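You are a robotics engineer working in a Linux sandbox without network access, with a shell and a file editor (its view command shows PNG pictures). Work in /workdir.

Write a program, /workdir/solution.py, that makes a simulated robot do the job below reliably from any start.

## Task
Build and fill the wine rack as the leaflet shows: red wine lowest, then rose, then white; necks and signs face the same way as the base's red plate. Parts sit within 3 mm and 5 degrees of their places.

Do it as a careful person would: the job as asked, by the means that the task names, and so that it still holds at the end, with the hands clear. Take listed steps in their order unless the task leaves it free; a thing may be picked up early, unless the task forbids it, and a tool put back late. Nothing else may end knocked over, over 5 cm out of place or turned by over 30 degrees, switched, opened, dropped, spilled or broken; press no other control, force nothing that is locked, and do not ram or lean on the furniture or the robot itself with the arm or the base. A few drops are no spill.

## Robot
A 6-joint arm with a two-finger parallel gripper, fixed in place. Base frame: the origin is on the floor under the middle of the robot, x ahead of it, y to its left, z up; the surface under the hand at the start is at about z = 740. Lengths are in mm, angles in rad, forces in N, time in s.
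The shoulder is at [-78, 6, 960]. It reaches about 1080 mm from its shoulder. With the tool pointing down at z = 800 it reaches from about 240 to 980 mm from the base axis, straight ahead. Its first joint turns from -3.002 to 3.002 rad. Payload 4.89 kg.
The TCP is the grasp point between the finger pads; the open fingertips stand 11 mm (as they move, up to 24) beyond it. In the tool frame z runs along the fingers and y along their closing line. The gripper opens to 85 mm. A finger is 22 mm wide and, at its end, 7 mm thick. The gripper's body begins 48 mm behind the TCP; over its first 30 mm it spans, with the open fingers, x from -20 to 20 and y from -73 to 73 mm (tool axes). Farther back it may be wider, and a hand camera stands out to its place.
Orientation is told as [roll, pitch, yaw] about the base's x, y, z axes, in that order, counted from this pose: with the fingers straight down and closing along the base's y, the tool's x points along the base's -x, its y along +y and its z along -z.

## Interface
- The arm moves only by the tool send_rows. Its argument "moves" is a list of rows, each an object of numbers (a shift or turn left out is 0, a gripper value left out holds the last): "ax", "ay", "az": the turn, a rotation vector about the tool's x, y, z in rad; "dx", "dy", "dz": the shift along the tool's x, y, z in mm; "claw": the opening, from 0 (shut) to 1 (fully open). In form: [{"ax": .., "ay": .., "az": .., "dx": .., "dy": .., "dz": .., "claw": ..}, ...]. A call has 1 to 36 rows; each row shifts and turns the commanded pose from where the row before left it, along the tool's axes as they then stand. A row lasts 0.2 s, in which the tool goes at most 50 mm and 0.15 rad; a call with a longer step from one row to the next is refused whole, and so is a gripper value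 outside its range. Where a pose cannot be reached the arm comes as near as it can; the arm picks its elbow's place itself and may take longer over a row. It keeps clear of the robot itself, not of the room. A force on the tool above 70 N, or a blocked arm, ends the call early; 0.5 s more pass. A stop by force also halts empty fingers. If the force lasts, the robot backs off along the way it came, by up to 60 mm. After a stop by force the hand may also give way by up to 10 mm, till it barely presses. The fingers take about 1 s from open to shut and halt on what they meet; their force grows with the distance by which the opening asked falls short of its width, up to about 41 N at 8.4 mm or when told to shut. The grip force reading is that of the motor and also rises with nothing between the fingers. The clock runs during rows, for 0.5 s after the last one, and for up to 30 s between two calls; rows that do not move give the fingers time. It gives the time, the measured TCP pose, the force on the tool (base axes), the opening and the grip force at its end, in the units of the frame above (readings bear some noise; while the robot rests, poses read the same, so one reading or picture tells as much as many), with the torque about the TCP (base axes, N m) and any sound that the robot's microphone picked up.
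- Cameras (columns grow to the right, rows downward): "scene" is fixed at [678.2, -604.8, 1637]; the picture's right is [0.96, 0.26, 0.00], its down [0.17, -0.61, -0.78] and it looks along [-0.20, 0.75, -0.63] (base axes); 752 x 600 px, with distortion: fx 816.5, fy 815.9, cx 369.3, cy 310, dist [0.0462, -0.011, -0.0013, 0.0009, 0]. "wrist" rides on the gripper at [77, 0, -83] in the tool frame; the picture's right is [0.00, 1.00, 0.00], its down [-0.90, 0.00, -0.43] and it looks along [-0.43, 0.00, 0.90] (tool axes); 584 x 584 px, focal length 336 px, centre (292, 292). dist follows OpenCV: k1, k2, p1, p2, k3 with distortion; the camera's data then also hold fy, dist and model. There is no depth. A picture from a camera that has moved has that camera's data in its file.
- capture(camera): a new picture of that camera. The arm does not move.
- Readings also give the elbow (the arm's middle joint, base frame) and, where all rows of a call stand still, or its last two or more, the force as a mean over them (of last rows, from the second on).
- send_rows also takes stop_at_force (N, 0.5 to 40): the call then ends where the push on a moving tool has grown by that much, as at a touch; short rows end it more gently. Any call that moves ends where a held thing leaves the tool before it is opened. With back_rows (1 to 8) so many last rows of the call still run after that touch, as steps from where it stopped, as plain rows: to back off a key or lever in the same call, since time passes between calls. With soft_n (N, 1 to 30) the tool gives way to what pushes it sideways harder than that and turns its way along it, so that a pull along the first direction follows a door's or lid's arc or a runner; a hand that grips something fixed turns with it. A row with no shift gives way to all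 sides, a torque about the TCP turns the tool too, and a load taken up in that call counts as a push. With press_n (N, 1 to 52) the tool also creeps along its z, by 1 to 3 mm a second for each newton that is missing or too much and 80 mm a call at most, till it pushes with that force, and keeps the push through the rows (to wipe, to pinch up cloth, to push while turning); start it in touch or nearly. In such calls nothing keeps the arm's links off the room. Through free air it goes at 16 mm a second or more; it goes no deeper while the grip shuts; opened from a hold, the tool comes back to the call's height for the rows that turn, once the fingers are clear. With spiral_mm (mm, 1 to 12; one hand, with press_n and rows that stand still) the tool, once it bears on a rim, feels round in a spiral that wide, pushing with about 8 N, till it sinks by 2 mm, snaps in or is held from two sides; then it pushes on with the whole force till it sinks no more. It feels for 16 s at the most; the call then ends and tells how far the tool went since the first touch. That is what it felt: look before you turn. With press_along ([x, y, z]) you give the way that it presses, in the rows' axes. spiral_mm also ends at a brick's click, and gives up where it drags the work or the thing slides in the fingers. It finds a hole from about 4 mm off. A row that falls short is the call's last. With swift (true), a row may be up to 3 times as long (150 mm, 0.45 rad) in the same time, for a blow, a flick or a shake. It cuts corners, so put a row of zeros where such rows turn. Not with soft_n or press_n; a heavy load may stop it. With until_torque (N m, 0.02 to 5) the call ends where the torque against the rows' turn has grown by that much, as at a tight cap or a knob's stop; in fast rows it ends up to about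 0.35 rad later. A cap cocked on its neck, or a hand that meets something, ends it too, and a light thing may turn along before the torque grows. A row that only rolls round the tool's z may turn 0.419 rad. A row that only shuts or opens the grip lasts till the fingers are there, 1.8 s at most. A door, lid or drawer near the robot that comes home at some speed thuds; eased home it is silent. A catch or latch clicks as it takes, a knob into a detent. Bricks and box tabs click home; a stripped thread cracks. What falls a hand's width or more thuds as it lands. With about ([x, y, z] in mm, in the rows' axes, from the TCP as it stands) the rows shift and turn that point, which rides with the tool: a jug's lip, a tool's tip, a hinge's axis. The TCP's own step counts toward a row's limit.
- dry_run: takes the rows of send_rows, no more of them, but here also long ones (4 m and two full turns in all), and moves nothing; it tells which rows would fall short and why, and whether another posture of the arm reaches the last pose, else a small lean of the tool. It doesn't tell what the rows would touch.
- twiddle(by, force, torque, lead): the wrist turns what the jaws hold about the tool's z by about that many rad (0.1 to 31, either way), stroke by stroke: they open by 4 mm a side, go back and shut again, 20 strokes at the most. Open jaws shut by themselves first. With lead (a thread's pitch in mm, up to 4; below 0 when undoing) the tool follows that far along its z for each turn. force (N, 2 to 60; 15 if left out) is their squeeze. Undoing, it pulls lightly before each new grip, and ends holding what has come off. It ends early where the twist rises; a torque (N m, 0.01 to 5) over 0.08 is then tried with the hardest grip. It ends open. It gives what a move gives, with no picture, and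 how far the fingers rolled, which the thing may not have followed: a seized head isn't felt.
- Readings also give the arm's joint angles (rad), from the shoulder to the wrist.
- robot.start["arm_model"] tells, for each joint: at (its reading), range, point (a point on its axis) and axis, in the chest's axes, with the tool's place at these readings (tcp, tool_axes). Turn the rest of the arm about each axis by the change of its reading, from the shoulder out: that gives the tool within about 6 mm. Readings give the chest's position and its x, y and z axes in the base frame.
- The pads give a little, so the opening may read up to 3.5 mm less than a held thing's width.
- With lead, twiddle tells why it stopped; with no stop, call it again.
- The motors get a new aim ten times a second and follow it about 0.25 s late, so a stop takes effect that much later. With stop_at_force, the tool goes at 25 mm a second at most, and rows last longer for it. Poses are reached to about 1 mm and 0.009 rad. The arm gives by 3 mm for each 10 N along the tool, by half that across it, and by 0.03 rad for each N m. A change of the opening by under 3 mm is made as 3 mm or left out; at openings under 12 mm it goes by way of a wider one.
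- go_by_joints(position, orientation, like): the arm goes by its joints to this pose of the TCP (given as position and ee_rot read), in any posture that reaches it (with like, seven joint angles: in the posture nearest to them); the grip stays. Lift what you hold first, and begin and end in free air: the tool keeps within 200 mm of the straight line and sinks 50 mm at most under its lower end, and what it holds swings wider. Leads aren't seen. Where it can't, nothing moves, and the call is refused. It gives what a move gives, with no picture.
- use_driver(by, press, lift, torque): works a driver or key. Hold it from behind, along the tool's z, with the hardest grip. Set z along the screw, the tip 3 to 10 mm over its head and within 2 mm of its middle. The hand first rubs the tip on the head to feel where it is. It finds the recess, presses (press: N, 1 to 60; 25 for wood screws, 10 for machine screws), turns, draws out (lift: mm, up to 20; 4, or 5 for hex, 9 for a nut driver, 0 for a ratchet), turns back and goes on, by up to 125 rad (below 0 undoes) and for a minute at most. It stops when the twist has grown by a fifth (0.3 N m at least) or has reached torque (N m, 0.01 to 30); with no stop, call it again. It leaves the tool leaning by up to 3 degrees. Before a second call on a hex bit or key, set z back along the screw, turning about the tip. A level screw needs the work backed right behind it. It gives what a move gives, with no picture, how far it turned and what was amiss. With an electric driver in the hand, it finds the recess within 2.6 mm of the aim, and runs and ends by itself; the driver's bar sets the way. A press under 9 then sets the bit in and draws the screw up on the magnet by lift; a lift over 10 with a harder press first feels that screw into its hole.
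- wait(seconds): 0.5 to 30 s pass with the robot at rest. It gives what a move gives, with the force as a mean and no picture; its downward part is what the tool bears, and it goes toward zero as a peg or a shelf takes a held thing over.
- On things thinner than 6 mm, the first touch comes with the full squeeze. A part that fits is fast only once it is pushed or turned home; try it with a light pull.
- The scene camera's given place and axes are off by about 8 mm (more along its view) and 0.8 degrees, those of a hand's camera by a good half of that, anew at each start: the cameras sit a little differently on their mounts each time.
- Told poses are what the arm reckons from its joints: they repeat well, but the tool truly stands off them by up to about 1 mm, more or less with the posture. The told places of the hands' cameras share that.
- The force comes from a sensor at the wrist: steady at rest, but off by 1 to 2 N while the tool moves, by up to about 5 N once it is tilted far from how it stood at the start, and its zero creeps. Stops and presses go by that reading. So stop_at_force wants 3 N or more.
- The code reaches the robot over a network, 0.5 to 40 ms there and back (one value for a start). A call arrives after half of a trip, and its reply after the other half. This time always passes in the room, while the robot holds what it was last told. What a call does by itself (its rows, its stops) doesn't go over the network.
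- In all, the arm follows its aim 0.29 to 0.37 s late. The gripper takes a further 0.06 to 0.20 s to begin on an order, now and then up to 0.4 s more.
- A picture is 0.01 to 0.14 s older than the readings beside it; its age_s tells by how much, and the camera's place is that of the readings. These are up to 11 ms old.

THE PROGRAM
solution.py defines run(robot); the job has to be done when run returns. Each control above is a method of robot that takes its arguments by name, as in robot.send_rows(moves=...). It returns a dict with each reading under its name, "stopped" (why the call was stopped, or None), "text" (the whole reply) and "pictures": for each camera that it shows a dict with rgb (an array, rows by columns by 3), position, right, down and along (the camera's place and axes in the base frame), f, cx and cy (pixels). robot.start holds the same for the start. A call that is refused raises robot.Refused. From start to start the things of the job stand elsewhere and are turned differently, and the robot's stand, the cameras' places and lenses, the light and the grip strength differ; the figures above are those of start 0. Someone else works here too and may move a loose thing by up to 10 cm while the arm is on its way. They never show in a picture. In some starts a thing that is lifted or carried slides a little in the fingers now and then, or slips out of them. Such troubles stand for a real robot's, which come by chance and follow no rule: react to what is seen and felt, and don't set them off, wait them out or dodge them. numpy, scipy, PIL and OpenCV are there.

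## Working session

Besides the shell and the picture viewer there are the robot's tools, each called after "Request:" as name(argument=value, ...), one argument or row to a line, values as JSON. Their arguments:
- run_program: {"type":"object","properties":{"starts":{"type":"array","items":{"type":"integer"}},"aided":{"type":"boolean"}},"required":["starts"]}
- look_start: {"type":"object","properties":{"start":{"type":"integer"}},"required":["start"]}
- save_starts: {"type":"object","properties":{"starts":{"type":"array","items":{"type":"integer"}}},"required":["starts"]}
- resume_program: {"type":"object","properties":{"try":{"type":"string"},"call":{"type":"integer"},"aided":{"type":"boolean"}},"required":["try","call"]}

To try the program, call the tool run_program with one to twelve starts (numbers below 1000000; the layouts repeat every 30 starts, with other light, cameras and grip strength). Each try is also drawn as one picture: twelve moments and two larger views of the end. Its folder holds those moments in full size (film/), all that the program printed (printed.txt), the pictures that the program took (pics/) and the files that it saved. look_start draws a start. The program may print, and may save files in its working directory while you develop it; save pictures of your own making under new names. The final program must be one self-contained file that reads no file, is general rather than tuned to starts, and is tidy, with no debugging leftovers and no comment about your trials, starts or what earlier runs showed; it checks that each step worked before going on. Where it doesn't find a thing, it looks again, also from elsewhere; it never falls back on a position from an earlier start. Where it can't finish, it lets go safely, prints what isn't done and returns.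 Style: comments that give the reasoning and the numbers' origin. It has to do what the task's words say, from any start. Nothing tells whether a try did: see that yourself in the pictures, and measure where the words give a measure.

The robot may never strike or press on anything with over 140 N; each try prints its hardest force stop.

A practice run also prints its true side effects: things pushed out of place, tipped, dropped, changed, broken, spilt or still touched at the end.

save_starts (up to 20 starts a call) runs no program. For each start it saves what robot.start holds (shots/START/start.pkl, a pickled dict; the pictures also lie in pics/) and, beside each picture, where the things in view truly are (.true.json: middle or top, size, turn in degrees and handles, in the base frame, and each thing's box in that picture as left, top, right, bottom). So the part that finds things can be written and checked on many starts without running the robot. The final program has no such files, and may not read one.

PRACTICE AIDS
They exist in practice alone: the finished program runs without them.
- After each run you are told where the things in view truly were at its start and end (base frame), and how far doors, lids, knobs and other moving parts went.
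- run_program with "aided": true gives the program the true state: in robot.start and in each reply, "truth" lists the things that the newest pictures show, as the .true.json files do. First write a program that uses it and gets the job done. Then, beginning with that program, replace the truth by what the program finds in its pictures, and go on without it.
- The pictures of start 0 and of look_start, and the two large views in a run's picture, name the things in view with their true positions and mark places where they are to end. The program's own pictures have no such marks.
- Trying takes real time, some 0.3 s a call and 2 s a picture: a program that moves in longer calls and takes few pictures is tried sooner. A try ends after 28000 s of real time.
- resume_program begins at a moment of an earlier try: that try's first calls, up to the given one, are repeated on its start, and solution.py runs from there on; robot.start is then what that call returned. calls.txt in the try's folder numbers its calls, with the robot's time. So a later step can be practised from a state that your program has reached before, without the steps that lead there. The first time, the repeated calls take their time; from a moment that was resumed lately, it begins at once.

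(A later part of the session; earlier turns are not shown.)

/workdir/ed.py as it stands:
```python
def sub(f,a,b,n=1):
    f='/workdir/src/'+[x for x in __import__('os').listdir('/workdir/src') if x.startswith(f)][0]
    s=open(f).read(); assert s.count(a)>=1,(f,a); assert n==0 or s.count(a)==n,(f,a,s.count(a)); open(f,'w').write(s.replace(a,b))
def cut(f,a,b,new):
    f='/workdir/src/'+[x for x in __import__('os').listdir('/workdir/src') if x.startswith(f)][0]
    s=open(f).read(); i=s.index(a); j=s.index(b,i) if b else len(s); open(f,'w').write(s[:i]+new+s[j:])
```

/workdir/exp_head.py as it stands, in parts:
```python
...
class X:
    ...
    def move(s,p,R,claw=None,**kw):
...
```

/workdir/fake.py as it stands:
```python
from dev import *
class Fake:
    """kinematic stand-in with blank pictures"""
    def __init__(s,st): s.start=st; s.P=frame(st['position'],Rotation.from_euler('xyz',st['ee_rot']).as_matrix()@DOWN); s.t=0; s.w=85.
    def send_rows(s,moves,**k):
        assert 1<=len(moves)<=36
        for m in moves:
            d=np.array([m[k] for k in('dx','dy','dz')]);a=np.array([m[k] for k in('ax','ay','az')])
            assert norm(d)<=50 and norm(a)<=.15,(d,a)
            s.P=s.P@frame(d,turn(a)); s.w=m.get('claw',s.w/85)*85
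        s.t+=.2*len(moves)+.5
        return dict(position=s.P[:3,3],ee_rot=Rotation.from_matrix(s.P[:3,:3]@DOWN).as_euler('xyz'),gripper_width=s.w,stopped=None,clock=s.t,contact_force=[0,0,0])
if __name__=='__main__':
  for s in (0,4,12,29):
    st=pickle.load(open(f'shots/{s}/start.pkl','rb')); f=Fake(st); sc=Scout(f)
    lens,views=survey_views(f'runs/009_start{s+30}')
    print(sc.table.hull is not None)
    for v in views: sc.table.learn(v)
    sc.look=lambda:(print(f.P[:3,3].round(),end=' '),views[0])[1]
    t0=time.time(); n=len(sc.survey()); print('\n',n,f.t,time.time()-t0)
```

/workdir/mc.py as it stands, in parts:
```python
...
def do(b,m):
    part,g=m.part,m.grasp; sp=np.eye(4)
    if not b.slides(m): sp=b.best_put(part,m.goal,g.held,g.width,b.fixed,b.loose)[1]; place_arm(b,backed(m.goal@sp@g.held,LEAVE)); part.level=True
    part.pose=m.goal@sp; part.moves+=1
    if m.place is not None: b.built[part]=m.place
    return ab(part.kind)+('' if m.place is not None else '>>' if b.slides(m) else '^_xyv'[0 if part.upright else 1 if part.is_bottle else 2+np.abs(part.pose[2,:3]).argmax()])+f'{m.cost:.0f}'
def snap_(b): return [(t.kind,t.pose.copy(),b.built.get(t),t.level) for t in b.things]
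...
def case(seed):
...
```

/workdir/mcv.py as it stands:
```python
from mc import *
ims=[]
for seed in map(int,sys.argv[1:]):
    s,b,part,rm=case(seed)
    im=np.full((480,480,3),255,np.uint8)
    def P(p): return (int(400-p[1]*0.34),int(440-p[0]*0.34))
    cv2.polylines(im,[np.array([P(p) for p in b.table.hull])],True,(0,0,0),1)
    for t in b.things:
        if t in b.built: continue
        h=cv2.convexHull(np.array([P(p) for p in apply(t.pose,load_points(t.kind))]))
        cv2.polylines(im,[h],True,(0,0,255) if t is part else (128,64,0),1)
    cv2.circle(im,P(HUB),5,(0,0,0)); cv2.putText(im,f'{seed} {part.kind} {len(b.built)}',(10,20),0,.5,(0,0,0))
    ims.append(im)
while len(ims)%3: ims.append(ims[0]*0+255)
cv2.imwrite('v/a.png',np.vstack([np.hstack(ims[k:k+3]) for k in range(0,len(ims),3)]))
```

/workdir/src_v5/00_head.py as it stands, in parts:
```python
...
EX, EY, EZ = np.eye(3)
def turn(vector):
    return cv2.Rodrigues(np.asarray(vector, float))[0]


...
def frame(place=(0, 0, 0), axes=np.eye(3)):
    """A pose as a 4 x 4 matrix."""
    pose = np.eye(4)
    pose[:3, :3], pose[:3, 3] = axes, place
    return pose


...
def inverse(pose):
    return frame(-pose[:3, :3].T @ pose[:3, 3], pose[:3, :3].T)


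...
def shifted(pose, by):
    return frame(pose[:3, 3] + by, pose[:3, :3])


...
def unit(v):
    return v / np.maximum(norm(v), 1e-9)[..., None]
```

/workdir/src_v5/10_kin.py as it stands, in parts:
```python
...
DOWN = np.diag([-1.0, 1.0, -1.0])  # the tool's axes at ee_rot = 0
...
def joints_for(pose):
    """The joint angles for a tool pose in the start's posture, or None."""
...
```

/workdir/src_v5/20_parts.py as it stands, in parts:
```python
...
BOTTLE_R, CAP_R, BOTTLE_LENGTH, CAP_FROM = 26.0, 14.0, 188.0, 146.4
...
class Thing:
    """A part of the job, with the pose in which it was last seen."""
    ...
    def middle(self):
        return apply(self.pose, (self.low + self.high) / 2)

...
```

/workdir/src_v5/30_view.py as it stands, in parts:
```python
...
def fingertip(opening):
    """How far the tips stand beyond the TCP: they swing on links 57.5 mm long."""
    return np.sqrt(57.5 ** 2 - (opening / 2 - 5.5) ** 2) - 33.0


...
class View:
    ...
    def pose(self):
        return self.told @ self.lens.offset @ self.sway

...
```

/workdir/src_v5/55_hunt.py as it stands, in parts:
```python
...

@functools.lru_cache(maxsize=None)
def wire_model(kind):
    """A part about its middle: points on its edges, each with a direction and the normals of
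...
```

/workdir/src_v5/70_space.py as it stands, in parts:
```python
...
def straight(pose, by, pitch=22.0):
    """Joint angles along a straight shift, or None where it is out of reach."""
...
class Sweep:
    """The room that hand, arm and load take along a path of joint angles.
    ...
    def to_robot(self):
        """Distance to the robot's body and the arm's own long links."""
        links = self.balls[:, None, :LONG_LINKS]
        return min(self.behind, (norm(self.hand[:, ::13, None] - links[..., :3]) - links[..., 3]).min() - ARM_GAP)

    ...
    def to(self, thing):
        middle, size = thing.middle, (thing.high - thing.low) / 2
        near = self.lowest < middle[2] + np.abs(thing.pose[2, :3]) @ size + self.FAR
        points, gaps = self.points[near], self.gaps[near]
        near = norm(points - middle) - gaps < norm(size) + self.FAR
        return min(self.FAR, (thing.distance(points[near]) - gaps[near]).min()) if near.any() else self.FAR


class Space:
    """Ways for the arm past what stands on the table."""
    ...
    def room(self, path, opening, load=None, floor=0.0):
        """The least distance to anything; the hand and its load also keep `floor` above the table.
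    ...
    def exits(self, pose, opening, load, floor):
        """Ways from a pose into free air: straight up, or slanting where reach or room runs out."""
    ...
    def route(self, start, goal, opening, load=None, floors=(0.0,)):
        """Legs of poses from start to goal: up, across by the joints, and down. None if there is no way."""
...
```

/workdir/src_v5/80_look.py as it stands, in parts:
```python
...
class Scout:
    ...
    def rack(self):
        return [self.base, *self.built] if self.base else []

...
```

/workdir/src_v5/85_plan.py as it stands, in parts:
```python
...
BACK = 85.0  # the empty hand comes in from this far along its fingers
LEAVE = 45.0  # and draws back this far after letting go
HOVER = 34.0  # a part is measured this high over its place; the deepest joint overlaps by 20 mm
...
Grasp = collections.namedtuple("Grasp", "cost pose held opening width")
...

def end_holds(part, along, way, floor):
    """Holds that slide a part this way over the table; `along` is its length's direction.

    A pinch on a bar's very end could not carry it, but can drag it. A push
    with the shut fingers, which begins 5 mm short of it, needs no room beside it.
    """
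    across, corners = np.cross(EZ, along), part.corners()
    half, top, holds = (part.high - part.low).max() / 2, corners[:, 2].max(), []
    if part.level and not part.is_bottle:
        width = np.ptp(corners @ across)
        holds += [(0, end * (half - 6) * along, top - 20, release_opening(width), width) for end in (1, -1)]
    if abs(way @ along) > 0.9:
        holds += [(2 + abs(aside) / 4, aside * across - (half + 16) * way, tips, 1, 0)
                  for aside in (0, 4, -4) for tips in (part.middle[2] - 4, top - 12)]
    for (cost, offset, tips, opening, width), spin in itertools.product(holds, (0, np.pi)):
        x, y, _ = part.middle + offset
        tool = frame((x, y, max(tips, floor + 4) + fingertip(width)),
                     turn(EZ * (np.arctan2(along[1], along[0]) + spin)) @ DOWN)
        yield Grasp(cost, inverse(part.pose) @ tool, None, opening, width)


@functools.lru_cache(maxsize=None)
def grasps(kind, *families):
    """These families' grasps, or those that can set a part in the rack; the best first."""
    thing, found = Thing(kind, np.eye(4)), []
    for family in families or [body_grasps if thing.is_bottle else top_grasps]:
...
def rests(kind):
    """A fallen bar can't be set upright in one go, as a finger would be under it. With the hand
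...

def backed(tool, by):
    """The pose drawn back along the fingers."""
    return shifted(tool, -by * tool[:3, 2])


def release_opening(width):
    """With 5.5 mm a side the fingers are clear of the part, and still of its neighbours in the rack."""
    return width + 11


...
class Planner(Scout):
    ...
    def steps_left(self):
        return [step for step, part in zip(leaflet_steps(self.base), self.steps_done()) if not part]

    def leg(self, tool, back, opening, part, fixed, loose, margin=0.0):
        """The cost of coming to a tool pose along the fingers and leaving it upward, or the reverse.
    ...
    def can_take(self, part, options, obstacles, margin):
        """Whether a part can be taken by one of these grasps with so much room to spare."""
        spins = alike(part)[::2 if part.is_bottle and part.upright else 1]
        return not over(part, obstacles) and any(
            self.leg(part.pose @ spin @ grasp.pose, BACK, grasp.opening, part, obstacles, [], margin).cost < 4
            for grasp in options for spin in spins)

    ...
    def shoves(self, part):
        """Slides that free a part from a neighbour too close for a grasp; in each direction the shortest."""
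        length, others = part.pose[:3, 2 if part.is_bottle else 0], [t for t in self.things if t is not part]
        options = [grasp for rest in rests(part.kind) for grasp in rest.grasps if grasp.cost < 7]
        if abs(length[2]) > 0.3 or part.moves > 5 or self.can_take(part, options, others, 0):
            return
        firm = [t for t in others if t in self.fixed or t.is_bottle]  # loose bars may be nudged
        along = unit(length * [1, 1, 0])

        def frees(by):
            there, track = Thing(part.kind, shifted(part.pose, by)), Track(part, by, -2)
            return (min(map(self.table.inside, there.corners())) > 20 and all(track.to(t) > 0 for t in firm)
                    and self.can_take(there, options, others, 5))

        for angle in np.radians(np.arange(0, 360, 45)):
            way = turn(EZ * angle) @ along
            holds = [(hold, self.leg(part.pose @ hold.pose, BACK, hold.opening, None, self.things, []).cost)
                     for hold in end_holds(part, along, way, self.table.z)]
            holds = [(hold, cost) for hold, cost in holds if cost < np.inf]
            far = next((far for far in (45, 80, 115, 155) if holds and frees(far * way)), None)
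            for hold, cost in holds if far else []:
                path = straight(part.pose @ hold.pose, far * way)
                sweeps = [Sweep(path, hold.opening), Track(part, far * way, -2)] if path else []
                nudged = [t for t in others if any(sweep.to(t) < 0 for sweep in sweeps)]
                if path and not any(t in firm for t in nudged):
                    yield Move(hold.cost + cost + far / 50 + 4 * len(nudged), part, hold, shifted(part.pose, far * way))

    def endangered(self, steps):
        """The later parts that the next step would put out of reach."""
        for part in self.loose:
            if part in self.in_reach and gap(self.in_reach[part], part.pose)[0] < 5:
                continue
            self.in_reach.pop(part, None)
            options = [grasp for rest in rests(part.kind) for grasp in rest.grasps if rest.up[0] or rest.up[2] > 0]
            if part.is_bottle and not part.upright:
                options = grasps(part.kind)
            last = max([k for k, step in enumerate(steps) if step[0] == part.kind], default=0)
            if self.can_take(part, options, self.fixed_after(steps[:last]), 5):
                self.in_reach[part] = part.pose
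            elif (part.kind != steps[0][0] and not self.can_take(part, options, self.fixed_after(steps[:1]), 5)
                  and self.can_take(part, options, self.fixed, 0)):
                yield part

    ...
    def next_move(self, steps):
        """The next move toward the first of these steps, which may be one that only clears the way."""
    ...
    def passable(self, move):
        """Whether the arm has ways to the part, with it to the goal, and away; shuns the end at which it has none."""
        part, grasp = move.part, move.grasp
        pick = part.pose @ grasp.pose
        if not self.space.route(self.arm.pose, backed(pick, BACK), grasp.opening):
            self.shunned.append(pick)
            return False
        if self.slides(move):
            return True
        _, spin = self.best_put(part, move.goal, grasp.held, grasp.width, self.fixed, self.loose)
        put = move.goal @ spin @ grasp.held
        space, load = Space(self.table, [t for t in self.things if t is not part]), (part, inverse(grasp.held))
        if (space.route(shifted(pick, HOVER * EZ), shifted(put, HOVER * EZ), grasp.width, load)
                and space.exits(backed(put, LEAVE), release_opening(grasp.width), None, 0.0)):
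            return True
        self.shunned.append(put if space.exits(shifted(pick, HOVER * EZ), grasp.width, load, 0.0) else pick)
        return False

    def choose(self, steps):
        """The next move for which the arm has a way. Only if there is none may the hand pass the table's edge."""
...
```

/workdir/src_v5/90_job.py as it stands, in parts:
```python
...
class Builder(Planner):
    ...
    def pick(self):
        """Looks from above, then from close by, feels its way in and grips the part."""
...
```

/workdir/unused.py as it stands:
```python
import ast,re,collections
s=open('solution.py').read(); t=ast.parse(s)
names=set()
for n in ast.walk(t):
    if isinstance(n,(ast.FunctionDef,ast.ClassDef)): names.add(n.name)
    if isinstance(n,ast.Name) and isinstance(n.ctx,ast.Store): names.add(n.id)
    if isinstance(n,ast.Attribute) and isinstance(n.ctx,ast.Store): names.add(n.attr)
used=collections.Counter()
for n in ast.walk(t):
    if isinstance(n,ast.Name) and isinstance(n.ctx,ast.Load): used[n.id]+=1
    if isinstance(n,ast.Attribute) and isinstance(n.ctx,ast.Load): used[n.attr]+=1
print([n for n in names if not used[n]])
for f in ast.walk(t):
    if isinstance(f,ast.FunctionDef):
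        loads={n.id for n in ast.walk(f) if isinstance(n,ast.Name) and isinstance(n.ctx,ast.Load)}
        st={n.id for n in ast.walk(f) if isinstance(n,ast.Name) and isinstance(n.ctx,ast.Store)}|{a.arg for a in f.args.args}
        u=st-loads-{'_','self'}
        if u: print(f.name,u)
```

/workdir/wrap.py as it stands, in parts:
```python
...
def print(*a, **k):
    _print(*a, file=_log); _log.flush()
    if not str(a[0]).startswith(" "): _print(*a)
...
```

```bash
cd /workdir && cat > /tmp/e.py <<'EOF'
from ed import *
cut('85','def end_holds(','@functools.lru_cache(maxsize=None)\ndef grasps','''def end_holds(part, along, way, floor):
    """Holds that slide a part this way over the table; `along` is its length's direction.

    A pinch on its very end could not carry it, but can drag it; the hand may lean along it, for reach or to
    clear the rack. A push with the shut fingers, which begins 5 mm short of it, needs no room beside it.
    """
    across, corners = np.cross(EZ, along), part.corners()
    half, top, low = (part.high - part.low).max() / 2, corners[:, 2].max(), part.middle[2] - 6
    if part.is_bottle:
        ends = [(half - 14, low, 2 * CAP_R), (16 - half, low, 2 * BOTTLE_R)]
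    else:
        ends = [(end * (half - 6), top - 20, np.ptp(corners @ across)) for end in (1, -1)]
    holds = [(2 * abs(lean), out * along, tips, lean, release_opening(width), width)
             for out, tips, width in ends for lean in np.radians([0, 30, -30, 55, -55]) if part.level]
    if abs(way @ along) > 0.9:
        holds += [(2 + abs(aside) / 4, aside * across - (half + 16) * way, tips, 0, 1, 0)
                  for aside in (0, 4, -4) for tips in (low + 2, top - 12)]
    for (cost, offset, tips, lean, opening, width), spin in itertools.product(holds, (0, np.pi)):
        x, y, _ = part.middle + offset
        axes = turn(EZ * (np.arctan2(along[1], along[0]) + spin)) @ turn(EY * lean) @ DOWN
        tool = backed(frame((x, y, max(tips, floor + 4 + 11 * abs(np.sin(lean)))), axes), fingertip(width))
        yield Grasp(cost, inverse(part.pose) @ tool, None, opening, width)


''')
sub('85','''def backed(tool, by):''','''def lifting_grasps(part):
    """All grasps that can take a part up as it is. A lying bottle would swing round in a grip on its cap."""
    if part.is_bottle:
        return grasps(part.kind, body_grasps, cap_grasps) if part.upright else grasps(part.kind)
    return grasps(part.kind, top_grasps, side_grasps, under_grasps)


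def backed(tool, by):''')
sub('85','''        options = [grasp for rest in rests(part.kind) for grasp in rest.grasps if grasp.cost < 7]
''','''        options = [grasp for grasp in lifting_grasps(part) if grasp.cost < 7]
''')
sub('85','''            options = [grasp for rest in rests(part.kind) for grasp in rest.grasps if rest.up[0] or rest.up[2] > 0]
            if part.is_bottle and not part.upright:
                options = grasps(part.kind)
''','''            options = lifting_grasps(part)
''')
sub('85','''"""Slides that free a part from a neighbour too close for a grasp; in each direction the shortest."""''','''"""Slides that free a part for a grasp, from a neighbour or from afar; in each direction the shortest."""''')
EOF
python /tmp/e.py 2>&1 || PYTHONPATH=. python /tmp/e.py; export OMP_NUM_THREADS=1 OPENBLAS_NUM_THREADS=1; (python mc.py 64 66 166 204 216 260 25 > o1.txt 2>&1 &  python mc.py 179 183 197 201 247 259 269 > o2.txt 2>&1; wait); cat o1.txt o2.txt
```

```text
64 43 18 black sign [0. 0. 1.] [418. 650. 776.] 2 bs>>6 bs6 9s
66 72 18 black sign [0. 0. 1.] [506. 885. 776.] 26 FAIL 13s
166 72 14 white wine [-1.  0.  0.] [811. 631. 766.] 92 ww9 FAIL 11s
204 54 9 rose wine [-1.  0.  0.] [922. 428. 766.] 124 pw>>2 pw3 2s
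216 72 18 black sign [ 0.  0. -1.] [564. 812. 776.] 8 bs>>4 bsx24 bs5 13s
260 72 18 black sign [0. 1. 0.] [468. 808. 748.] 8 FAIL 19s
25 43 3 red wine [-1.  0.  0.] [931. 358. 766.] 61 rw>>2 rw5 5s
179 72 18 black sign [ 0. -1.  0.] [497. 821. 748.] 9 FAIL 17s
183 72 18 black sign [ 0. -1.  0.] [533. 794. 748.] 38 FAIL 17s
197 72 18 black sign [ 0. -1.  0.] [469. 900. 748.] 0 FAIL 13s
201 40 19 red sign [ 0. -1.  0.] [473. 848. 748.] 0 FAIL 8s
247 40 14 white wine [-1.  0.  0.] [625. 457. 766.] 19 ww4 FAIL 18s
259 34 12 dark rail [0. 1. 0.] [435. 858. 748.] 28 bs^9 or2 FAIL 10s
269 72 6 oak rail [ 0.  0. -1.] [248. 597. 758.] 1 or9 dr2 pw9 pw_13 pw2 sb3 sb5 orx24 FAIL 53s
```

```bash
cd /workdir && diff -r src src_v5 | head -80; export OMP_NUM_THREADS=1 OPENBLAS_NUM_THREADS=1; python mcv.py 166 247 259 269 260 201
```

```text
diff -r src/85_plan.py src_v5/85_plan.py
120,121c120,121
<     A pinch on its very end could not carry it, but can drag it; the hand may lean along it, for reach or to
<     clear the rack. A push with the shut fingers, which begins 5 mm short of it, needs no room beside it.
---
>     A pinch on a bar's very end could not carry it, but can drag it. A push
>     with the shut fingers, which begins 5 mm short of it, needs no room beside it.
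124,130c124,127
<     half, top, low = (part.high - part.low).max() / 2, corners[:, 2].max(), part.middle[2] - 6
<     if part.is_bottle:
<         ends = [(half - 14, low, 2 * CAP_R), (16 - half, low, 2 * BOTTLE_R)]
<     else:
<         ends = [(end * (half - 6), top - 20, np.ptp(corners @ across)) for end in (1, -1)]
<     holds = [(2 * abs(lean), out * along, tips, lean, release_opening(width), width)
<              for out, tips, width in ends for lean in np.radians([0, 30, -30, 55, -55]) if part.level]
---
>     half, top, holds = (part.high - part.low).max() / 2, corners[:, 2].max(), []
>     if part.level and not part.is_bottle:
>         width = np.ptp(corners @ across)
>         holds += [(0, end * (half - 6) * along, top - 20, release_opening(width), width) for end in (1, -1)]
132,134c129,131
<         holds += [(2 + abs(aside) / 4, aside * across - (half + 16) * way, tips, 0, 1, 0)
<                   for aside in (0, 4, -4) for tips in (low + 2, top - 12)]
<     for (cost, offset, tips, lean, opening, width), spin in itertools.product(holds, (0, np.pi)):
---
>         holds += [(2 + abs(aside) / 4, aside * across - (half + 16) * way, tips, 1, 0)
>                   for aside in (0, 4, -4) for tips in (part.middle[2] - 4, top - 12)]
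>     for (cost, offset, tips, opening, width), spin in itertools.product(holds, (0, np.pi)):
136,137c133,134
<         axes = turn(EZ * (np.arctan2(along[1], along[0]) + spin)) @ turn(EY * lean) @ DOWN
<         tool = backed(frame((x, y, max(tips, floor + 4 + 11 * abs(np.sin(lean)))), axes), fingertip(width))
---
>         tool = frame((x, y, max(tips, floor + 4) + fingertip(width)),
>                      turn(EZ * (np.arctan2(along[1], along[0]) + spin)) @ DOWN)
185,191d181
< def lifting_grasps(part):
<     """All grasps that can take a part up as it is. A lying bottle would swing round in a grip on its cap."""
<     if part.is_bottle:
<         return grasps(part.kind, body_grasps, cap_grasps) if part.upright else grasps(part.kind)
<     return grasps(part.kind, top_grasps, side_grasps, under_grasps)
< 
< 
444c434
<         """Slides that free a part for a grasp, from a neighbour or from afar; in each direction the shortest."""
---
>         """Slides that free a part from a neighbour too close for a grasp; in each direction the shortest."""
446c436
<         options = [grasp for grasp in lifting_grasps(part) if grasp.cost < 7]
---
>         options = [grasp for rest in rests(part.kind) for grasp in rest.grasps if grasp.cost < 7]
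476c466,468
<             options = lifting_grasps(part)
---
>             options = [grasp for rest in rests(part.kind) for grasp in rest.grasps if rest.up[0] or rest.up[2] > 0]
>             if part.is_bottle and not part.upright:
>                 options = grasps(part.kind)
```

View /workdir/v/a.png

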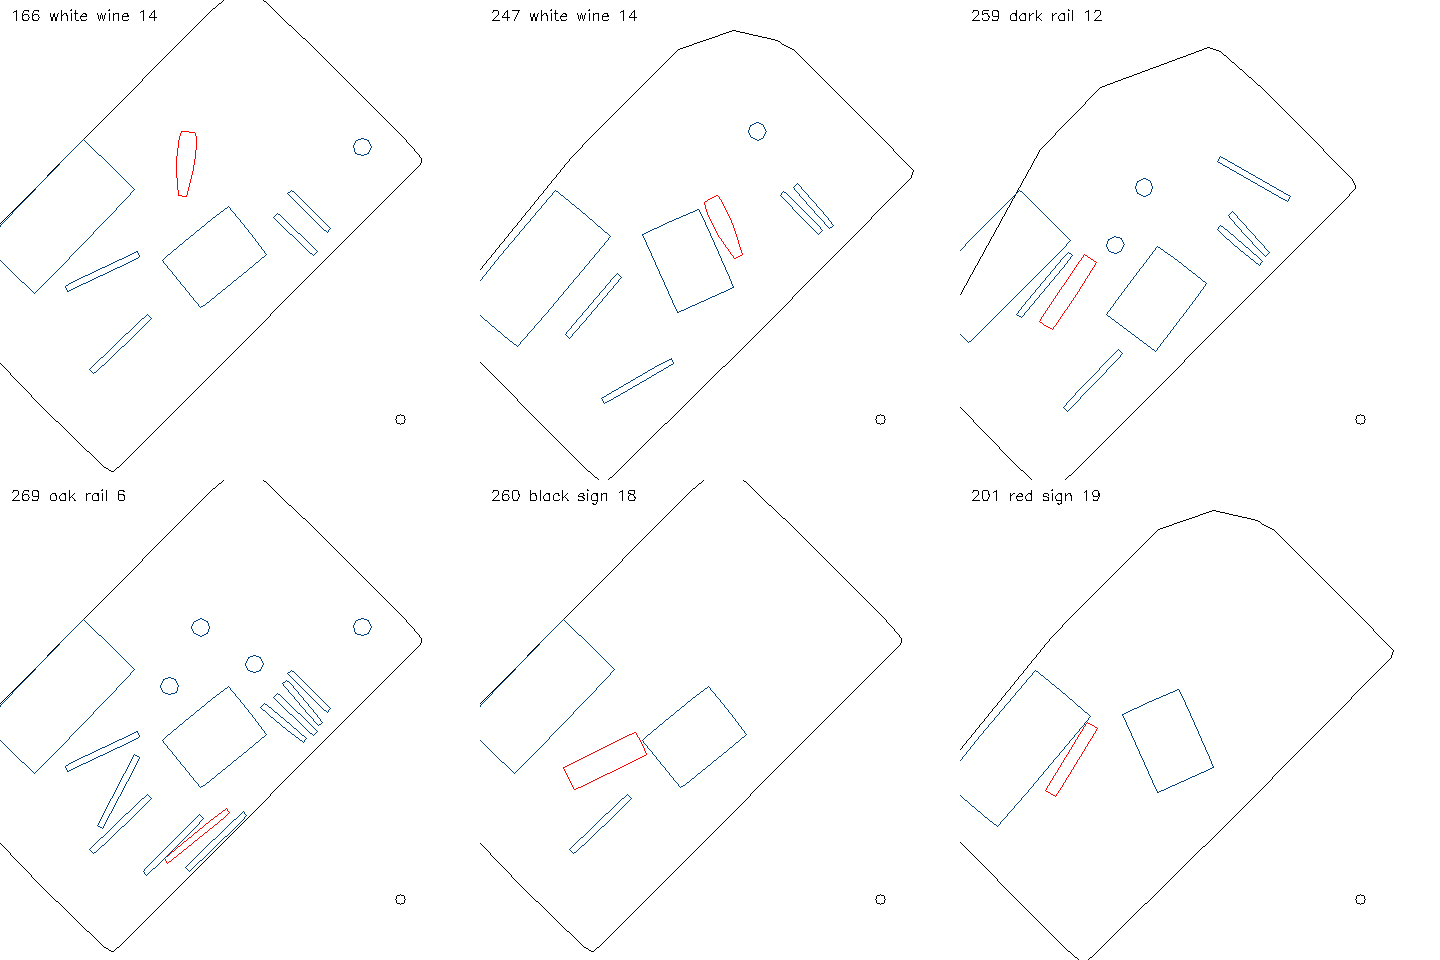

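```bash
cd /workdir && cat > /tmp/d.py <<'EOF'
from mc import *
for seed in map(int,sys.argv[1:]):
    s,b,part,rm=case(seed)
    while True:
        st=b.steps_left(); m=b.choose(st)
        if m.cost==np.inf: break
        print(do(b,m),end=' ')
    b.table.leeway=0
    print('\n',seed,st[0][0],part.middle.round(),part.pose[2,:3].round(2),len(b.shunned),'moves',part.moves)
    others=[t for t in b.things if t is not part]
    print(' can_take',b.can_take(part,[g for g in lifting_grasps(part) if g.cost<7],others,0))
    length=part.pose[:3, 2 if part.is_bottle else 0]; along=unit(length*[1,1,0])
    if abs(length[2])>.3: 
        for g in grasps(part.kind):
            l=b.leg(part.pose@g.pose,BACK,g.opening,part,b.fixed,b.loose)
            if l.cost<np.inf: print('  g',round(g.cost,1),round(l.cost,1),[t.kind for t in l.blockers])
        continue
    for way in (along,-along):
      for h in end_holds(part,along,way,740):
        tool=part.pose@h.pose; p=straight(tool,-BACK*tool[:3,2])
        if not p: continue
        sw=Sweep(p,h.opening); r={t.kind+str(k):round(sw.to(t)) for k,t in enumerate(b.things) if sw.to(t)<1}
        print('  ',h.width.__round__(),tool[:3,3].round(),tool[:3,2].round(1),round(b.leg(tool,BACK,h.opening,None,b.things,[]).cost,1),r,round(sw.lowest.min()-740),round(sw.to_robot()))
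      break
EOF
export OMP_NUM_THREADS=1 OPENBLAS_NUM_THREADS=1; (PYTHONPATH=. python /tmp/d.py 247 166 260 > o1.txt 2>&1 & PYTHONPATH=. python /tmp/d.py 269 > o2.txt 2>&1; wait); cat o1.txt o2.txt
```

```text
Traceback (most recent call last):
  File "/tmp/d.py", line 1, in <module>
    from mc import *
  File "/workdir/mc.py", line 1, in <module>
    from t10 import *
  File "/workdir/t10.py", line 1, in <module>
    from fake import *
  File "/workdir/fake.py", line 1, in <module>
    from dev import *
  File "/workdir/dev.py", line 2, in <module>
    exec(''.join(open(f).read() for f in sorted(glob.glob('/workdir/src/*.py'))))
    ~~~~^^^^^^^^^^^^^^^^^^^^^^^^^^^^^^^^^^^^^^^^^^^^^^^^^^^^^^^^^^^^^^^^^^^^^^^^^
  File "<string>", line 14, in <module>
ModuleNotFoundError: No module named 'cv2'
Traceback (most recent call last):
  File "/tmp/d.py", line 1, in <module>
    from mc import *
  File "/workdir/mc.py", line 1, in <module>
    from t10 import *
  File "/workdir/t10.py", line 1, in <module>
    from fake import *
  File "/workdir/fake.py", line 1, in <module>
    from dev import *
  File "/workdir/dev.py", line 2, in <module>
    exec(''.join(open(f).read() for f in sorted(glob.glob('/workdir/src/*.py'))))
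    ~~~~^^^^^^^^^^^^^^^^^^^^^^^^^^^^^^^^^^^^^^^^^^^^^^^^^^^^^^^^^^^^^^^^^^^^^^^^^
  File "<string>", line 14, in <module>
ModuleNotFoundError: No module named 'cv2'
```

```bash
cd /workdir && cp /tmp/d.py d6.py; export OMP_NUM_THREADS=1 OPENBLAS_NUM_THREADS=1; (python d6.py 247 166 260 > o1.txt 2>&1 & python d6.py 269 > o2.txt 2>&1; wait); cat o1.txt o2.txt
```

```text
ww4 
 247 white wine [625. 457. 766.] [-1.  0.  0.] 0 moves 0
 can_take False
   28 [553. 422. 784.] [ 0. -0. -1.] inf {'red wine1': -18, 'rose wine13': -25} 20 130
   28 [563. 427. 781.] [-0.5 -0.2 -0.9] inf {'red wine1': -14, 'white wine5': -12, 'rose wine7': -27, 'red wine21': -10} 14 111
   28 [542. 417. 781.] [ 0.5  0.2 -0.9] inf {'red wine1': -18, 'side board3': -5, 'side board14': -5} 14 132
   28 [535. 414. 774.] [ 0.7  0.4 -0.6] inf {'red wine1': -2, 'side board3': -1} -4 113
   52 [695. 491. 781.] [ 0. -0. -1.] inf {'white wine5': -3} 21 124
   52 [686. 486. 778.] [ 0.5  0.2 -0.9] inf {'white wine5': -13, 'rose wine7': -24, 'side board8': -12, 'red wine21': -5} 15 134
   52 [680. 483. 772.] [ 0.7  0.4 -0.6] inf {'red wine1': -3, 'side board8': -11, 'rose wine13': -24, 'white wine20': -13, 'red wine21': -26} -5 122
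   0 [724. 504. 786.] [ 0. -0. -1.] 2.6 {} 20 122
   0 [724. 504. 804.] [ 0. -0. -1.] 1.8 {} 38 121
   0 [726. 501. 786.] [ 0. -0. -1.] 1.8 {} 20 122
   0 [726. 501. 804.] [ 0. -0. -1.] 1.8 {} 38 121
   0 [722. 508. 786.] [ 0. -0. -1.] inf {'white wine5': -1} 20 123
   0 [722. 508. 804.] [ 0. -0. -1.] 1.8 {} 38 122
ww9 
 166 white wine [811. 631. 766.] [-1.  0.  0.] 0 moves 0
 can_take False
   28 [720. 640. 781.] [ 0.5 -0.  -0.9] inf {'rose wine3': -27, 'side board5': -9, 'side board8': -48, 'white wine9': -79, 'rose wine12': -30, 'oak rail15': -9, 'oak rail16': -49, 'dark rail21': -46} 14 107
   28 [720. 640. 781.] [ 0.5 -0.  -0.9] inf {'red wine0': -16, 'rose wine3': -27, 'side board5': -9, 'side board8': -48, 'white wine9': -79, 'rose wine12': -30, 'oak rail15': -9, 'oak rail16': -49, 'dark rail21': -46} 14 111
   28 [712. 641. 774.] [ 0.8 -0.1 -0.6] inf {'red wine0': -45, 'rose wine3': -60, 'red wine4': -60, 'side board5': -59, 'side board7': -62, 'side board8': -26, 'white wine9': -34, 'side board10': -34, 'rose wine12': -81, 'base13': -2, 'dark rail14': -32, 'oak rail15': -36, 'oak rail16': -50, 'oak rail18': -6, 'dark rail20': -65, 'dark rail21': -58} 10 69
   28 [712. 641. 774.] [ 0.8 -0.1 -0.6] inf {'red wine0': -45, 'rose wine3': -60, 'red wine4': -60, 'side board5': -59, 'side board7': -62, 'side board8': -26, 'white wine9': -34, 'side board10': -34, 'rose wine12': -81, 'base13': -9, 'dark rail14': -32, 'oak rail15': -36, 'oak rail16': -50, 'oak rail18': -11, 'dark rail20': -65, 'dark rail21': -58} -4 74

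 260 black sign [468. 808. 748.] [0. 1. 0.] 0 moves 0
 can_take False
   72 [422. 901. 763.] [-0.2  0.4 -0.9] inf {'side board1': -70, 'rose wine3': -27, 'side board5': -54, 'white wine9': -7, 'oak rail15': -11, 'oak rail16': -68, 'white wine17': -77, 'dark rail21': -55} 6 161
   72 [422. 901. 763.] [-0.2  0.4 -0.9] inf {'side board1': -70, 'rose wine3': -27, 'side board5': -54, 'white wine9': -7, 'oak rail15': -11, 'oak rail16': -68, 'white wine17': -77, 'dark rail21': -55} 6 142
   72 [424. 897. 762.] [-0.4  0.7 -0.6] inf {'red wine0': -53, 'side board1': -55, 'side board2': -41, 'rose wine3': -72, 'red wine4': -43, 'side board5': -62, 'side board7': -49, 'side board8': -54, 'white wine9': -67, 'side board10': -18, 'rose wine12': -88, 'dark rail14': -9, 'oak rail15': -46, 'oak rail16': -58, 'white wine17': -53, 'oak rail18': -27, 'black sign19': 0, 'dark rail20': -57, 'dark rail21': -75} 5 183
   72 [424. 897. 762.] [-0.4  0.7 -0.6] inf {'red wine0': -53, 'side board1': -55, 'side board2': -41, 'rose wine3': -72, 'red wine4': -43, 'side board5': -62, 'side board7': -49, 'side board8': -54, 'white wine9': -67, 'side board10': -18, 'rose wine12': -88, 'dark rail14': -9, 'oak rail15': -46, 'oak rail16': -58, 'white wine17': -53, 'oak rail18': -27, 'black sign19': -11, 'dark rail20': -57, 'dark rail21': -75} -15 174
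   72 [518. 708. 760.] [-0.  0. -1.] inf {'red wine0': 0, 'side board1': -63, 'side board2': -4, 'rose wine3': -28, 'side board5': -11, 'side board7': -8, 'white wine9': -49, 'oak rail15': -19, 'oak rail16': -21, 'white wine17': -53, 'dark rail21': -16} 6 99
   72 [518. 708. 760.] [-0.  0. -1.] inf {'side board1': -63, 'side board2': -4, 'side board5': -11, 'side board7': -8, 'white wine9': -49, 'oak rail15': -19, 'oak rail16': -21, 'white wine17': -53, 'dark rail21': -16} 6 129
   72 [521. 701. 763.] [-0.2  0.4 -0.9] inf {'red wine0': -27, 'side board1': -12, 'side board2': -62, 'rose wine3': -59, 'side board5': -42, 'side board7': -42, 'side board8': -38, 'white wine9': -55, 'rose wine12': -3, 'oak rail15': -44, 'oak rail16': -53, 'white wine17': -56, 'oak rail18': -9, 'dark rail20': -7, 'dark rail21': -62} 6 172
   72 [521. 701. 763.] [-0.2  0.4 -0.9] inf {'red wine0': -25, 'side board1': -12, 'side board2': -62, 'rose wine3': -59, 'red wine4': -4, 'side board5': -42, 'side board7': -42, 'side board8': -38, 'white wine9': -55, 'rose wine12': -29, 'oak rail15': -44, 'oak rail16': -53, 'white wine17': -56, 'oak rail18': -10, 'dark rail20': -7, 'dark rail21': -62} 6 156
   72 [523. 696. 762.] [-0.4  0.7 -0.6] inf {'red wine0': -62, 'side board2': -42, 'rose wine3': -26, 'red wine4': -29, 'side board5': -12, 'side board7': -12, 'side board8': -62, 'white wine9': -11, 'side board10': -24, 'rose wine12': -70, 'base13': -11, 'oak rail15': -59, 'oak rail16': -43, 'white wine17': -13, 'oak rail18': -25, 'dark rail20': -56, 'dark rail21': -55} 5 197
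   72 [523. 696. 762.] [-0.4  0.7 -0.6] inf {'red wine0': -62, 'side board2': -42, 'rose wine3': -26, 'red wine4': -28, 'side board5': -2, 'side board7': -12, 'side board8': -62, 'white wine9': -11, 'side board10': -24, 'rose wine12': -70, 'base13': -13, 'oak rail15': -59, 'oak rail16': -43, 'oak rail18': -25, 'dark rail20': -56, 'dark rail21': -55} -15 185
   0 [527. 688. 768.] [-0.  0. -1.] inf {'side board1': -54, 'side board2': -24, 'rose wine3': -28, 'side board5': -33, 'side board7': -19, 'white wine9': -49, 'base13': -6, 'oak rail15': -32, 'oak rail16': -32, 'white wine17': -38, 'oak rail18': -12, 'dark rail21': -8} 2 100
   0 [527. 688. 768.] [-0.  0. -1.] inf {'side board1': -54, 'side board2': -24, 'rose wine3': -12, 'side board5': -33, 'side board7': -19, 'white wine9': -49, 'base13': -6, 'oak rail15': -32, 'oak rail16': -32, 'white wine17': -38, 'oak rail18': -12, 'dark rail21': -8} 2 130
   0 [527. 688. 768.] [-0.  0. -1.] inf {'side board1': -54, 'side board2': -24, 'rose wine3': -28, 'side board5': -33, 'side board7': -19, 'white wine9': -49, 'base13': -6, 'oak rail15': -32, 'oak rail16': -32, 'white wine17': -38, 'oak rail18': -12, 'dark rail21': -8} 2 100
   0 [527. 688. 768.] [-0.  0. -1.] inf {'side board1': -54, 'side board2': -24, 'rose wine3': -12, 'side board5': -33, 'side board7': -19, 'white wine9': -49, 'base13': -6, 'oak rail15': -32, 'oak rail16': -32, 'white wine17': -38, 'oak rail18': -12, 'dark rail21': -8} 2 130
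   0 [524. 686. 768.] [-0.  0. -1.] inf {'side board1': -53, 'side board2': -23, 'rose wine3': -28, 'side board5': -32, 'side board7': -19, 'white wine9': -50, 'base13': -6, 'oak rail15': -36, 'oak rail16': -36, 'white wine17': -37, 'oak rail18': -10, 'dark rail21': -9} 2 100
   0 [524. 686. 768.] [-0.  0. -1.] inf {'side board1': -53, 'side board2': -23, 'rose wine3': -12, 'side board5': -32, 'side board7': -19, 'white wine9': -50, 'base13': -6, 'oak rail15': -36, 'oak rail16': -36, 'white wine17': -37, 'oak rail18': -10, 'dark rail21': -9} 2 130
   0 [524. 686. 768.] [-0.  0. -1.] inf {'side board1': -53, 'side board2': -23, 'rose wine3': -28, 'side board5': -32, 'side board7': -19, 'white wine9': -50, 'base13': -6, 'oak rail15': -36, 'oak rail16': -36, 'white wine17': -37, 'oak rail18': -10, 'dark rail21': -9} 2 100
   0 [524. 686. 768.] [-0.  0. -1.] inf {'side board1': -53, 'side board2': -23, 'rose wine3': -12, 'side board5': -32, 'side board7': -19, 'white wine9': -50, 'base13': -6, 'oak rail15': -36, 'oak rail16': -36, 'white wine17': -37, 'oak rail18': -10, 'dark rail21': -9} 2 130
   0 [531. 690. 768.] [-0.  0. -1.] inf {'side board1': -54, 'side board2': -25, 'rose wine3': -27, 'side board5': -33, 'side board7': -19, 'white wine9': -49, 'base13': -6, 'oak rail15': -28, 'oak rail16': -28, 'white wine17': -38, 'oak rail18': -9, 'dark rail21': -8} 2 100
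   0 [531. 690. 768.] [-0.  0. -1.] inf {'side board1': -54, 'side board2': -25, 'rose wine3': -13, 'side board5': -33, 'side board7': -19, 'white wine9': -49, 'base13': -6, 'oak rail15': -28, 'oak rail16': -28, 'white wine17': -38, 'oak rail18': -9, 'dark rail21': -8} 2 130
   0 [531. 690. 768.] [-0.  0. -1.] inf {'side board1': -54, 'side board2': -25, 'rose wine3': -27, 'side board5': -33, 'side board7': -19, 'white wine9': -49, 'base13': -6, 'oak rail15': -28, 'oak rail16': -28, 'white wine17': -38, 'oak rail18': -9, 'dark rail21': -8} 2 100
   0 [531. 690. 768.] [-0.  0. -1.] inf {'side board1': -54, 'side board2': -25, 'rose wine3': -13, 'side board5': -33, 'side board7': -19, 'white wine9': -49, 'base13': -6, 'oak rail15': -28, 'oak rail16': -28, 'white wine17': -38, 'oak rail18': -9, 'dark rail21': -8} 2 130
or9 dr2 pw9 pw_13 pw2 sb3 sb5 orx24 
 269 oak rail [266. 686. 858.] [1. 0. 0.] 36 moves 1
 can_take True
```

```bash
cd /workdir && cat > d7.py <<'EOF'
from mc import *
s,b,part,rm=case(269)
while True:
    st=b.steps_left(); m=b.choose(st)
    print(do(b,m),end=' ')
    if m.part is part: break
print(b.arm.pose.round(2), len(b.shunned))
print('exits',len(b.space.exits(b.arm.pose,30,None,0.0)), b.space.room([joints_for(b.arm.pose)],30))
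q=joints_for(b.arm.pose); sw=Sweep([q],30); print({t.kind:round(sw.to(t)) for t in b.things if sw.to(t)<25}, sw.to_robot(), q)
pickle.dump((s,snap_(b),b.arm.pose),open('/tmp/c269.pkl','wb'))
st=b.steps_left()
for k in range(3):
    m=b.next_move(st); pick=m.part.pose@m.grasp.pose
    print(m.cost,m.part is part,m.place is not None,pick[:3,3].round(),pick[:3,2].round(2),len(b.space.exits(backed(pick,BACK),m.grasp.opening,None,0.0)),b.passable(m))
EOF
export OMP_NUM_THREADS=1 OPENBLAS_NUM_THREADS=1; python d7.py
```

```text
or9 dr2 pw9 pw_13 pw2 sb3 sb5 orx24 [[ -0.35   0.87   0.35 242.34]
 [  0.61   0.5   -0.61 727.74]
 [ -0.71   0.    -0.71 898.31]
 [  0.     0.     0.     1.  ]] 0
exits 0 7.56617770994561
{'oak rail': 8} 53.87713212488599 [1.308 1.211 0.316 0.912 2.095 2.525]
5.141592653589793 True True [275. 672. 866.] [-0.35  0.61 -0.71] 10 False
5.431263674129497 True True [276. 670. 864.] [-0.43  0.75 -0.5 ] 9 False
5.431263674129509 True True [276. 670. 864.] [-0.43  0.75 -0.5 ] 9 False
```

```bash
cd /workdir && cat > e.py <<'EOF'
from ed import *
sub('85','''        space, load = Space(self.table, [t for t in self.things if t is not part]), (part, inverse(grasp.held))
        if (space.route(shifted(pick, HOVER * EZ), shifted(put, HOVER * EZ), grasp.width, load)
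                and space.exits(backed(put, LEAVE), release_opening(grasp.width), None, 0.0)):
''','''        space, load = Space(self.table, [t for t in self.things if t is not part]), (part, inverse(grasp.held))
        after = Space(self.table, space.things + [Thing(part.kind, move.goal)])
        if (space.route(shifted(pick, HOVER * EZ), shifted(put, HOVER * EZ), grasp.width, load)
                and after.exits(backed(put, LEAVE), release_opening(grasp.width), None, 0.0)):
''')
EOF
python e.py; export OMP_NUM_THREADS=1 OPENBLAS_NUM_THREADS=1; (python mc.py 269 > o1.txt 2>&1; python t10.py 30 31 34 40 42 43 >> o1.txt 2>&1 ) & (python t10.py 46 49 54 59 64 72 89 > o2.txt 2>&1); wait; cat o1.txt o2.txt
```

```text
269 72 6 oak rail [ 0.  0. -1.] [248. 597. 758.] 1 or9 dr2 pw9 pw_13 pw2 sb3 sb5 orx26 or5 10s
30 597 or2 dr2 rw3 rw6 sb2 sb2 or2 dr4 pw4 pw4 sb3 sb4 or3 dr2 ww3 ww4 sb3 sb2 bs2 rs3 9s/1
31 524 or2 dr2 rw4 rw4 sb2 sb3 or2 dr2 pw3 pw4 sb3 sb2 [dr7] or12 dr2 ww3 ww4 sb3 sb2 bs2 rs2 13s/3
34 695 or3 dr2 [rw_14] [sb2!2] rw3 [rw_13!1] rw2 sb2 sb2 or2 dr3 pw9 pw8 sb2 sb2 [rs0] [dr8] [bs9] or2 dr2 ww9 [ww_12] ww3 sb3 sb2 bs2 rs2 99s/13
40 732 or2 dr2 rw3 rw6 sb2 sb3 or2 dr2 pw3 pw4 sb4 sb2 or2 [bs2] dr2 ww3 ww4!1 sb4 sb2 bs2 rs9 12s/1
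42 725 or2 dr2 rw9 [rw_13] rw3 sb2 sb2 or7 dr2 pw9 [pw_13] pw2 sb3 sb4 or2 dr2 [bs3] ww9 - sb2 sb2 bs2 rs2 33s/3
43 662 or2 dr6 rw9 [rw_14] rw2 sb2 sb2 or2 dr3 pw9 [pw_14] pw2 sb2 sb2 or2 dr9 ww9 ww7 [rs3] sb2 sb2 bs2 rs2 48s/6
46 652 or2 dr2 rw4 rw4 sb2 sb2 or4 dr3 pw3 pw4 sb2 sb3 or2 dr2 ww3 ww4!1 sb5 [rs10] [bs13] sb2 bs2 rs2 60s/8
49 571 or2 dr2 rw10!1 rw10 sb2 sb2 or3 dr2 pw10 pw6 sb2 sb2 or4 dr2 ww10 ww6!1 sb2 sb2 bs2 rs3 14s/3
54 784 [b0(25)] or2 dr2 rw3 rw4!1 sb2 sb3 or2 dr2 pw9 [ww2] pw4 sb2 sb4 or2 dr2 ww3 - sb8 sb2 bs8 rs3 15s/3
59 884 [rs3] [b2(125)] or2 dr2 rw3 rw6!1 sb2 sb2 or2 dr3 pw3 pw4 sb2 sb2 or3 dr2 ww4 ww4 sb6 sb2 bs2 rs4 13s/2
64 695 or3 dr2 [rw_13] rw7!1 [rw21] [rw_12] rw3 sb2 sb2 or2 dr3 pw9 pw8 sb2 sb2 [rs0] [bs9] [dr6] or2 dr2 ww9 [ww_12] ww3 sb3 sb2 bs2 rs2 100s/8
72 725 or2 dr2 rw9 [rw_13] rw3 sb2 sb2 or7 dr2 pw9 [pw_13] pw2 sb3 sb5 or2 dr2 ww9 [ww_12] ww2 sb2 sb2 bs19 rs2 22s/3
89 884 [rs2] [b2(125)] or2 dr2 rw3 rw6 sb2 sb2 or2 dr3 pw3 pw4 sb2 sb2 or3 dr2 ww4 ww4 sb6 sb2 bs2 rs2 11s/2
```

```bash
cd /workdir && cat mk.sh fin.sh wrap.py && sh fin.sh && python unused.py; awk 'length>120' solution.py | head; wc -l solution.py; cp solution.py sol_final_a.py; sh mk.sh; python -c "import solution"; ls runs | tail -3
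```

```text
cd /workdir; cat src/*.py wrap.py $1 > solution.py; python -m pyflakes solution.py 2>/dev/null; python -c "import ast;ast.parse(open('solution.py').read())"
cd /workdir; cat src/*.py | grep -v '#DEV' | python -c "
import sys,re
s=sys.stdin.read()
s=re.sub(r'\n{4,}','\n\n\n',s).rstrip()+'\n'
open('solution.py','w').write(s); compile(s,'solution.py','exec')"


# ---- DEV wrapper
import pickle as _pk, time as _tm, traceback as _tb
np.set_printoptions(precision=3, suppress=True, linewidth=200, legacy="1.25")
_run, _print, _B = run, print, Builder
_log, _cur = open("log.txt", "w"), {}
def print(*a, **k):
    _print(*a, file=_log); _log.flush()
    if not str(a[0]).startswith(" "): _print(*a)
class Builder(_B):
    def __init__(self, robot):
        super().__init__(robot); _cur["b"] = self
def _state():
    b = _cur.get("b")
    if b is None: return None
    return dict(things=[(t.kind, t.pose.copy(), b.built.get(t), t.faced) for t in b.things], load=b.load and (b.load[0].kind, b.load[1].copy()),
                lens=(b.lens.offset.copy(), b.lens.doubt), hull=b.table.hull, tone=b.table.tone,
                level=[t.level for t in b.things], move=b.move and b.move.grasp and (b.move.goal, b.move.place, tuple(b.move.grasp)))
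class _R:
    def __init__(self, r): self.r, self.start, self.Refused, self.n, self.f = r, r.start, r.Refused, 0, open("rec.pkl", "wb"); self.last = r.start
    def __getattr__(self, name):
        def call(**k):
            st = _state(); out = getattr(self.r, name)(**k); self.n += 1
            rec = dict(n=self.n, name=name, state=st)
            if name == "capture":
                p = dict(out["pictures"][k["camera"]]); p["rgb"] = cv2.imencode(".png", np.ascontiguousarray(p["rgb"]))[1]
                rec.update(picture=p, opening=self.last["gripper_width"]); _print("  #", self.n, file=_log)
            else:
                self.last = out; rec.update(args=k, reading={a: b for a, b in out.items() if a != "pictures"})
                if out["stopped"]: _print("  #", self.n, "stopped:", out["stopped"], file=_log)
            _pk.dump(rec, self.f); self.f.flush()
            return out
        return call
def run(robot):
    t0 = _tm.time()
    try: _run(_R(robot))
    except Exception: print("CRASH " + _tb.format_exc()[-700:])
    print("real s", round(_tm.time() - t0), "cpu", round(_tm.process_time()))
['_']
2547 solution.py
028_start264
028_start265
028_start266
```

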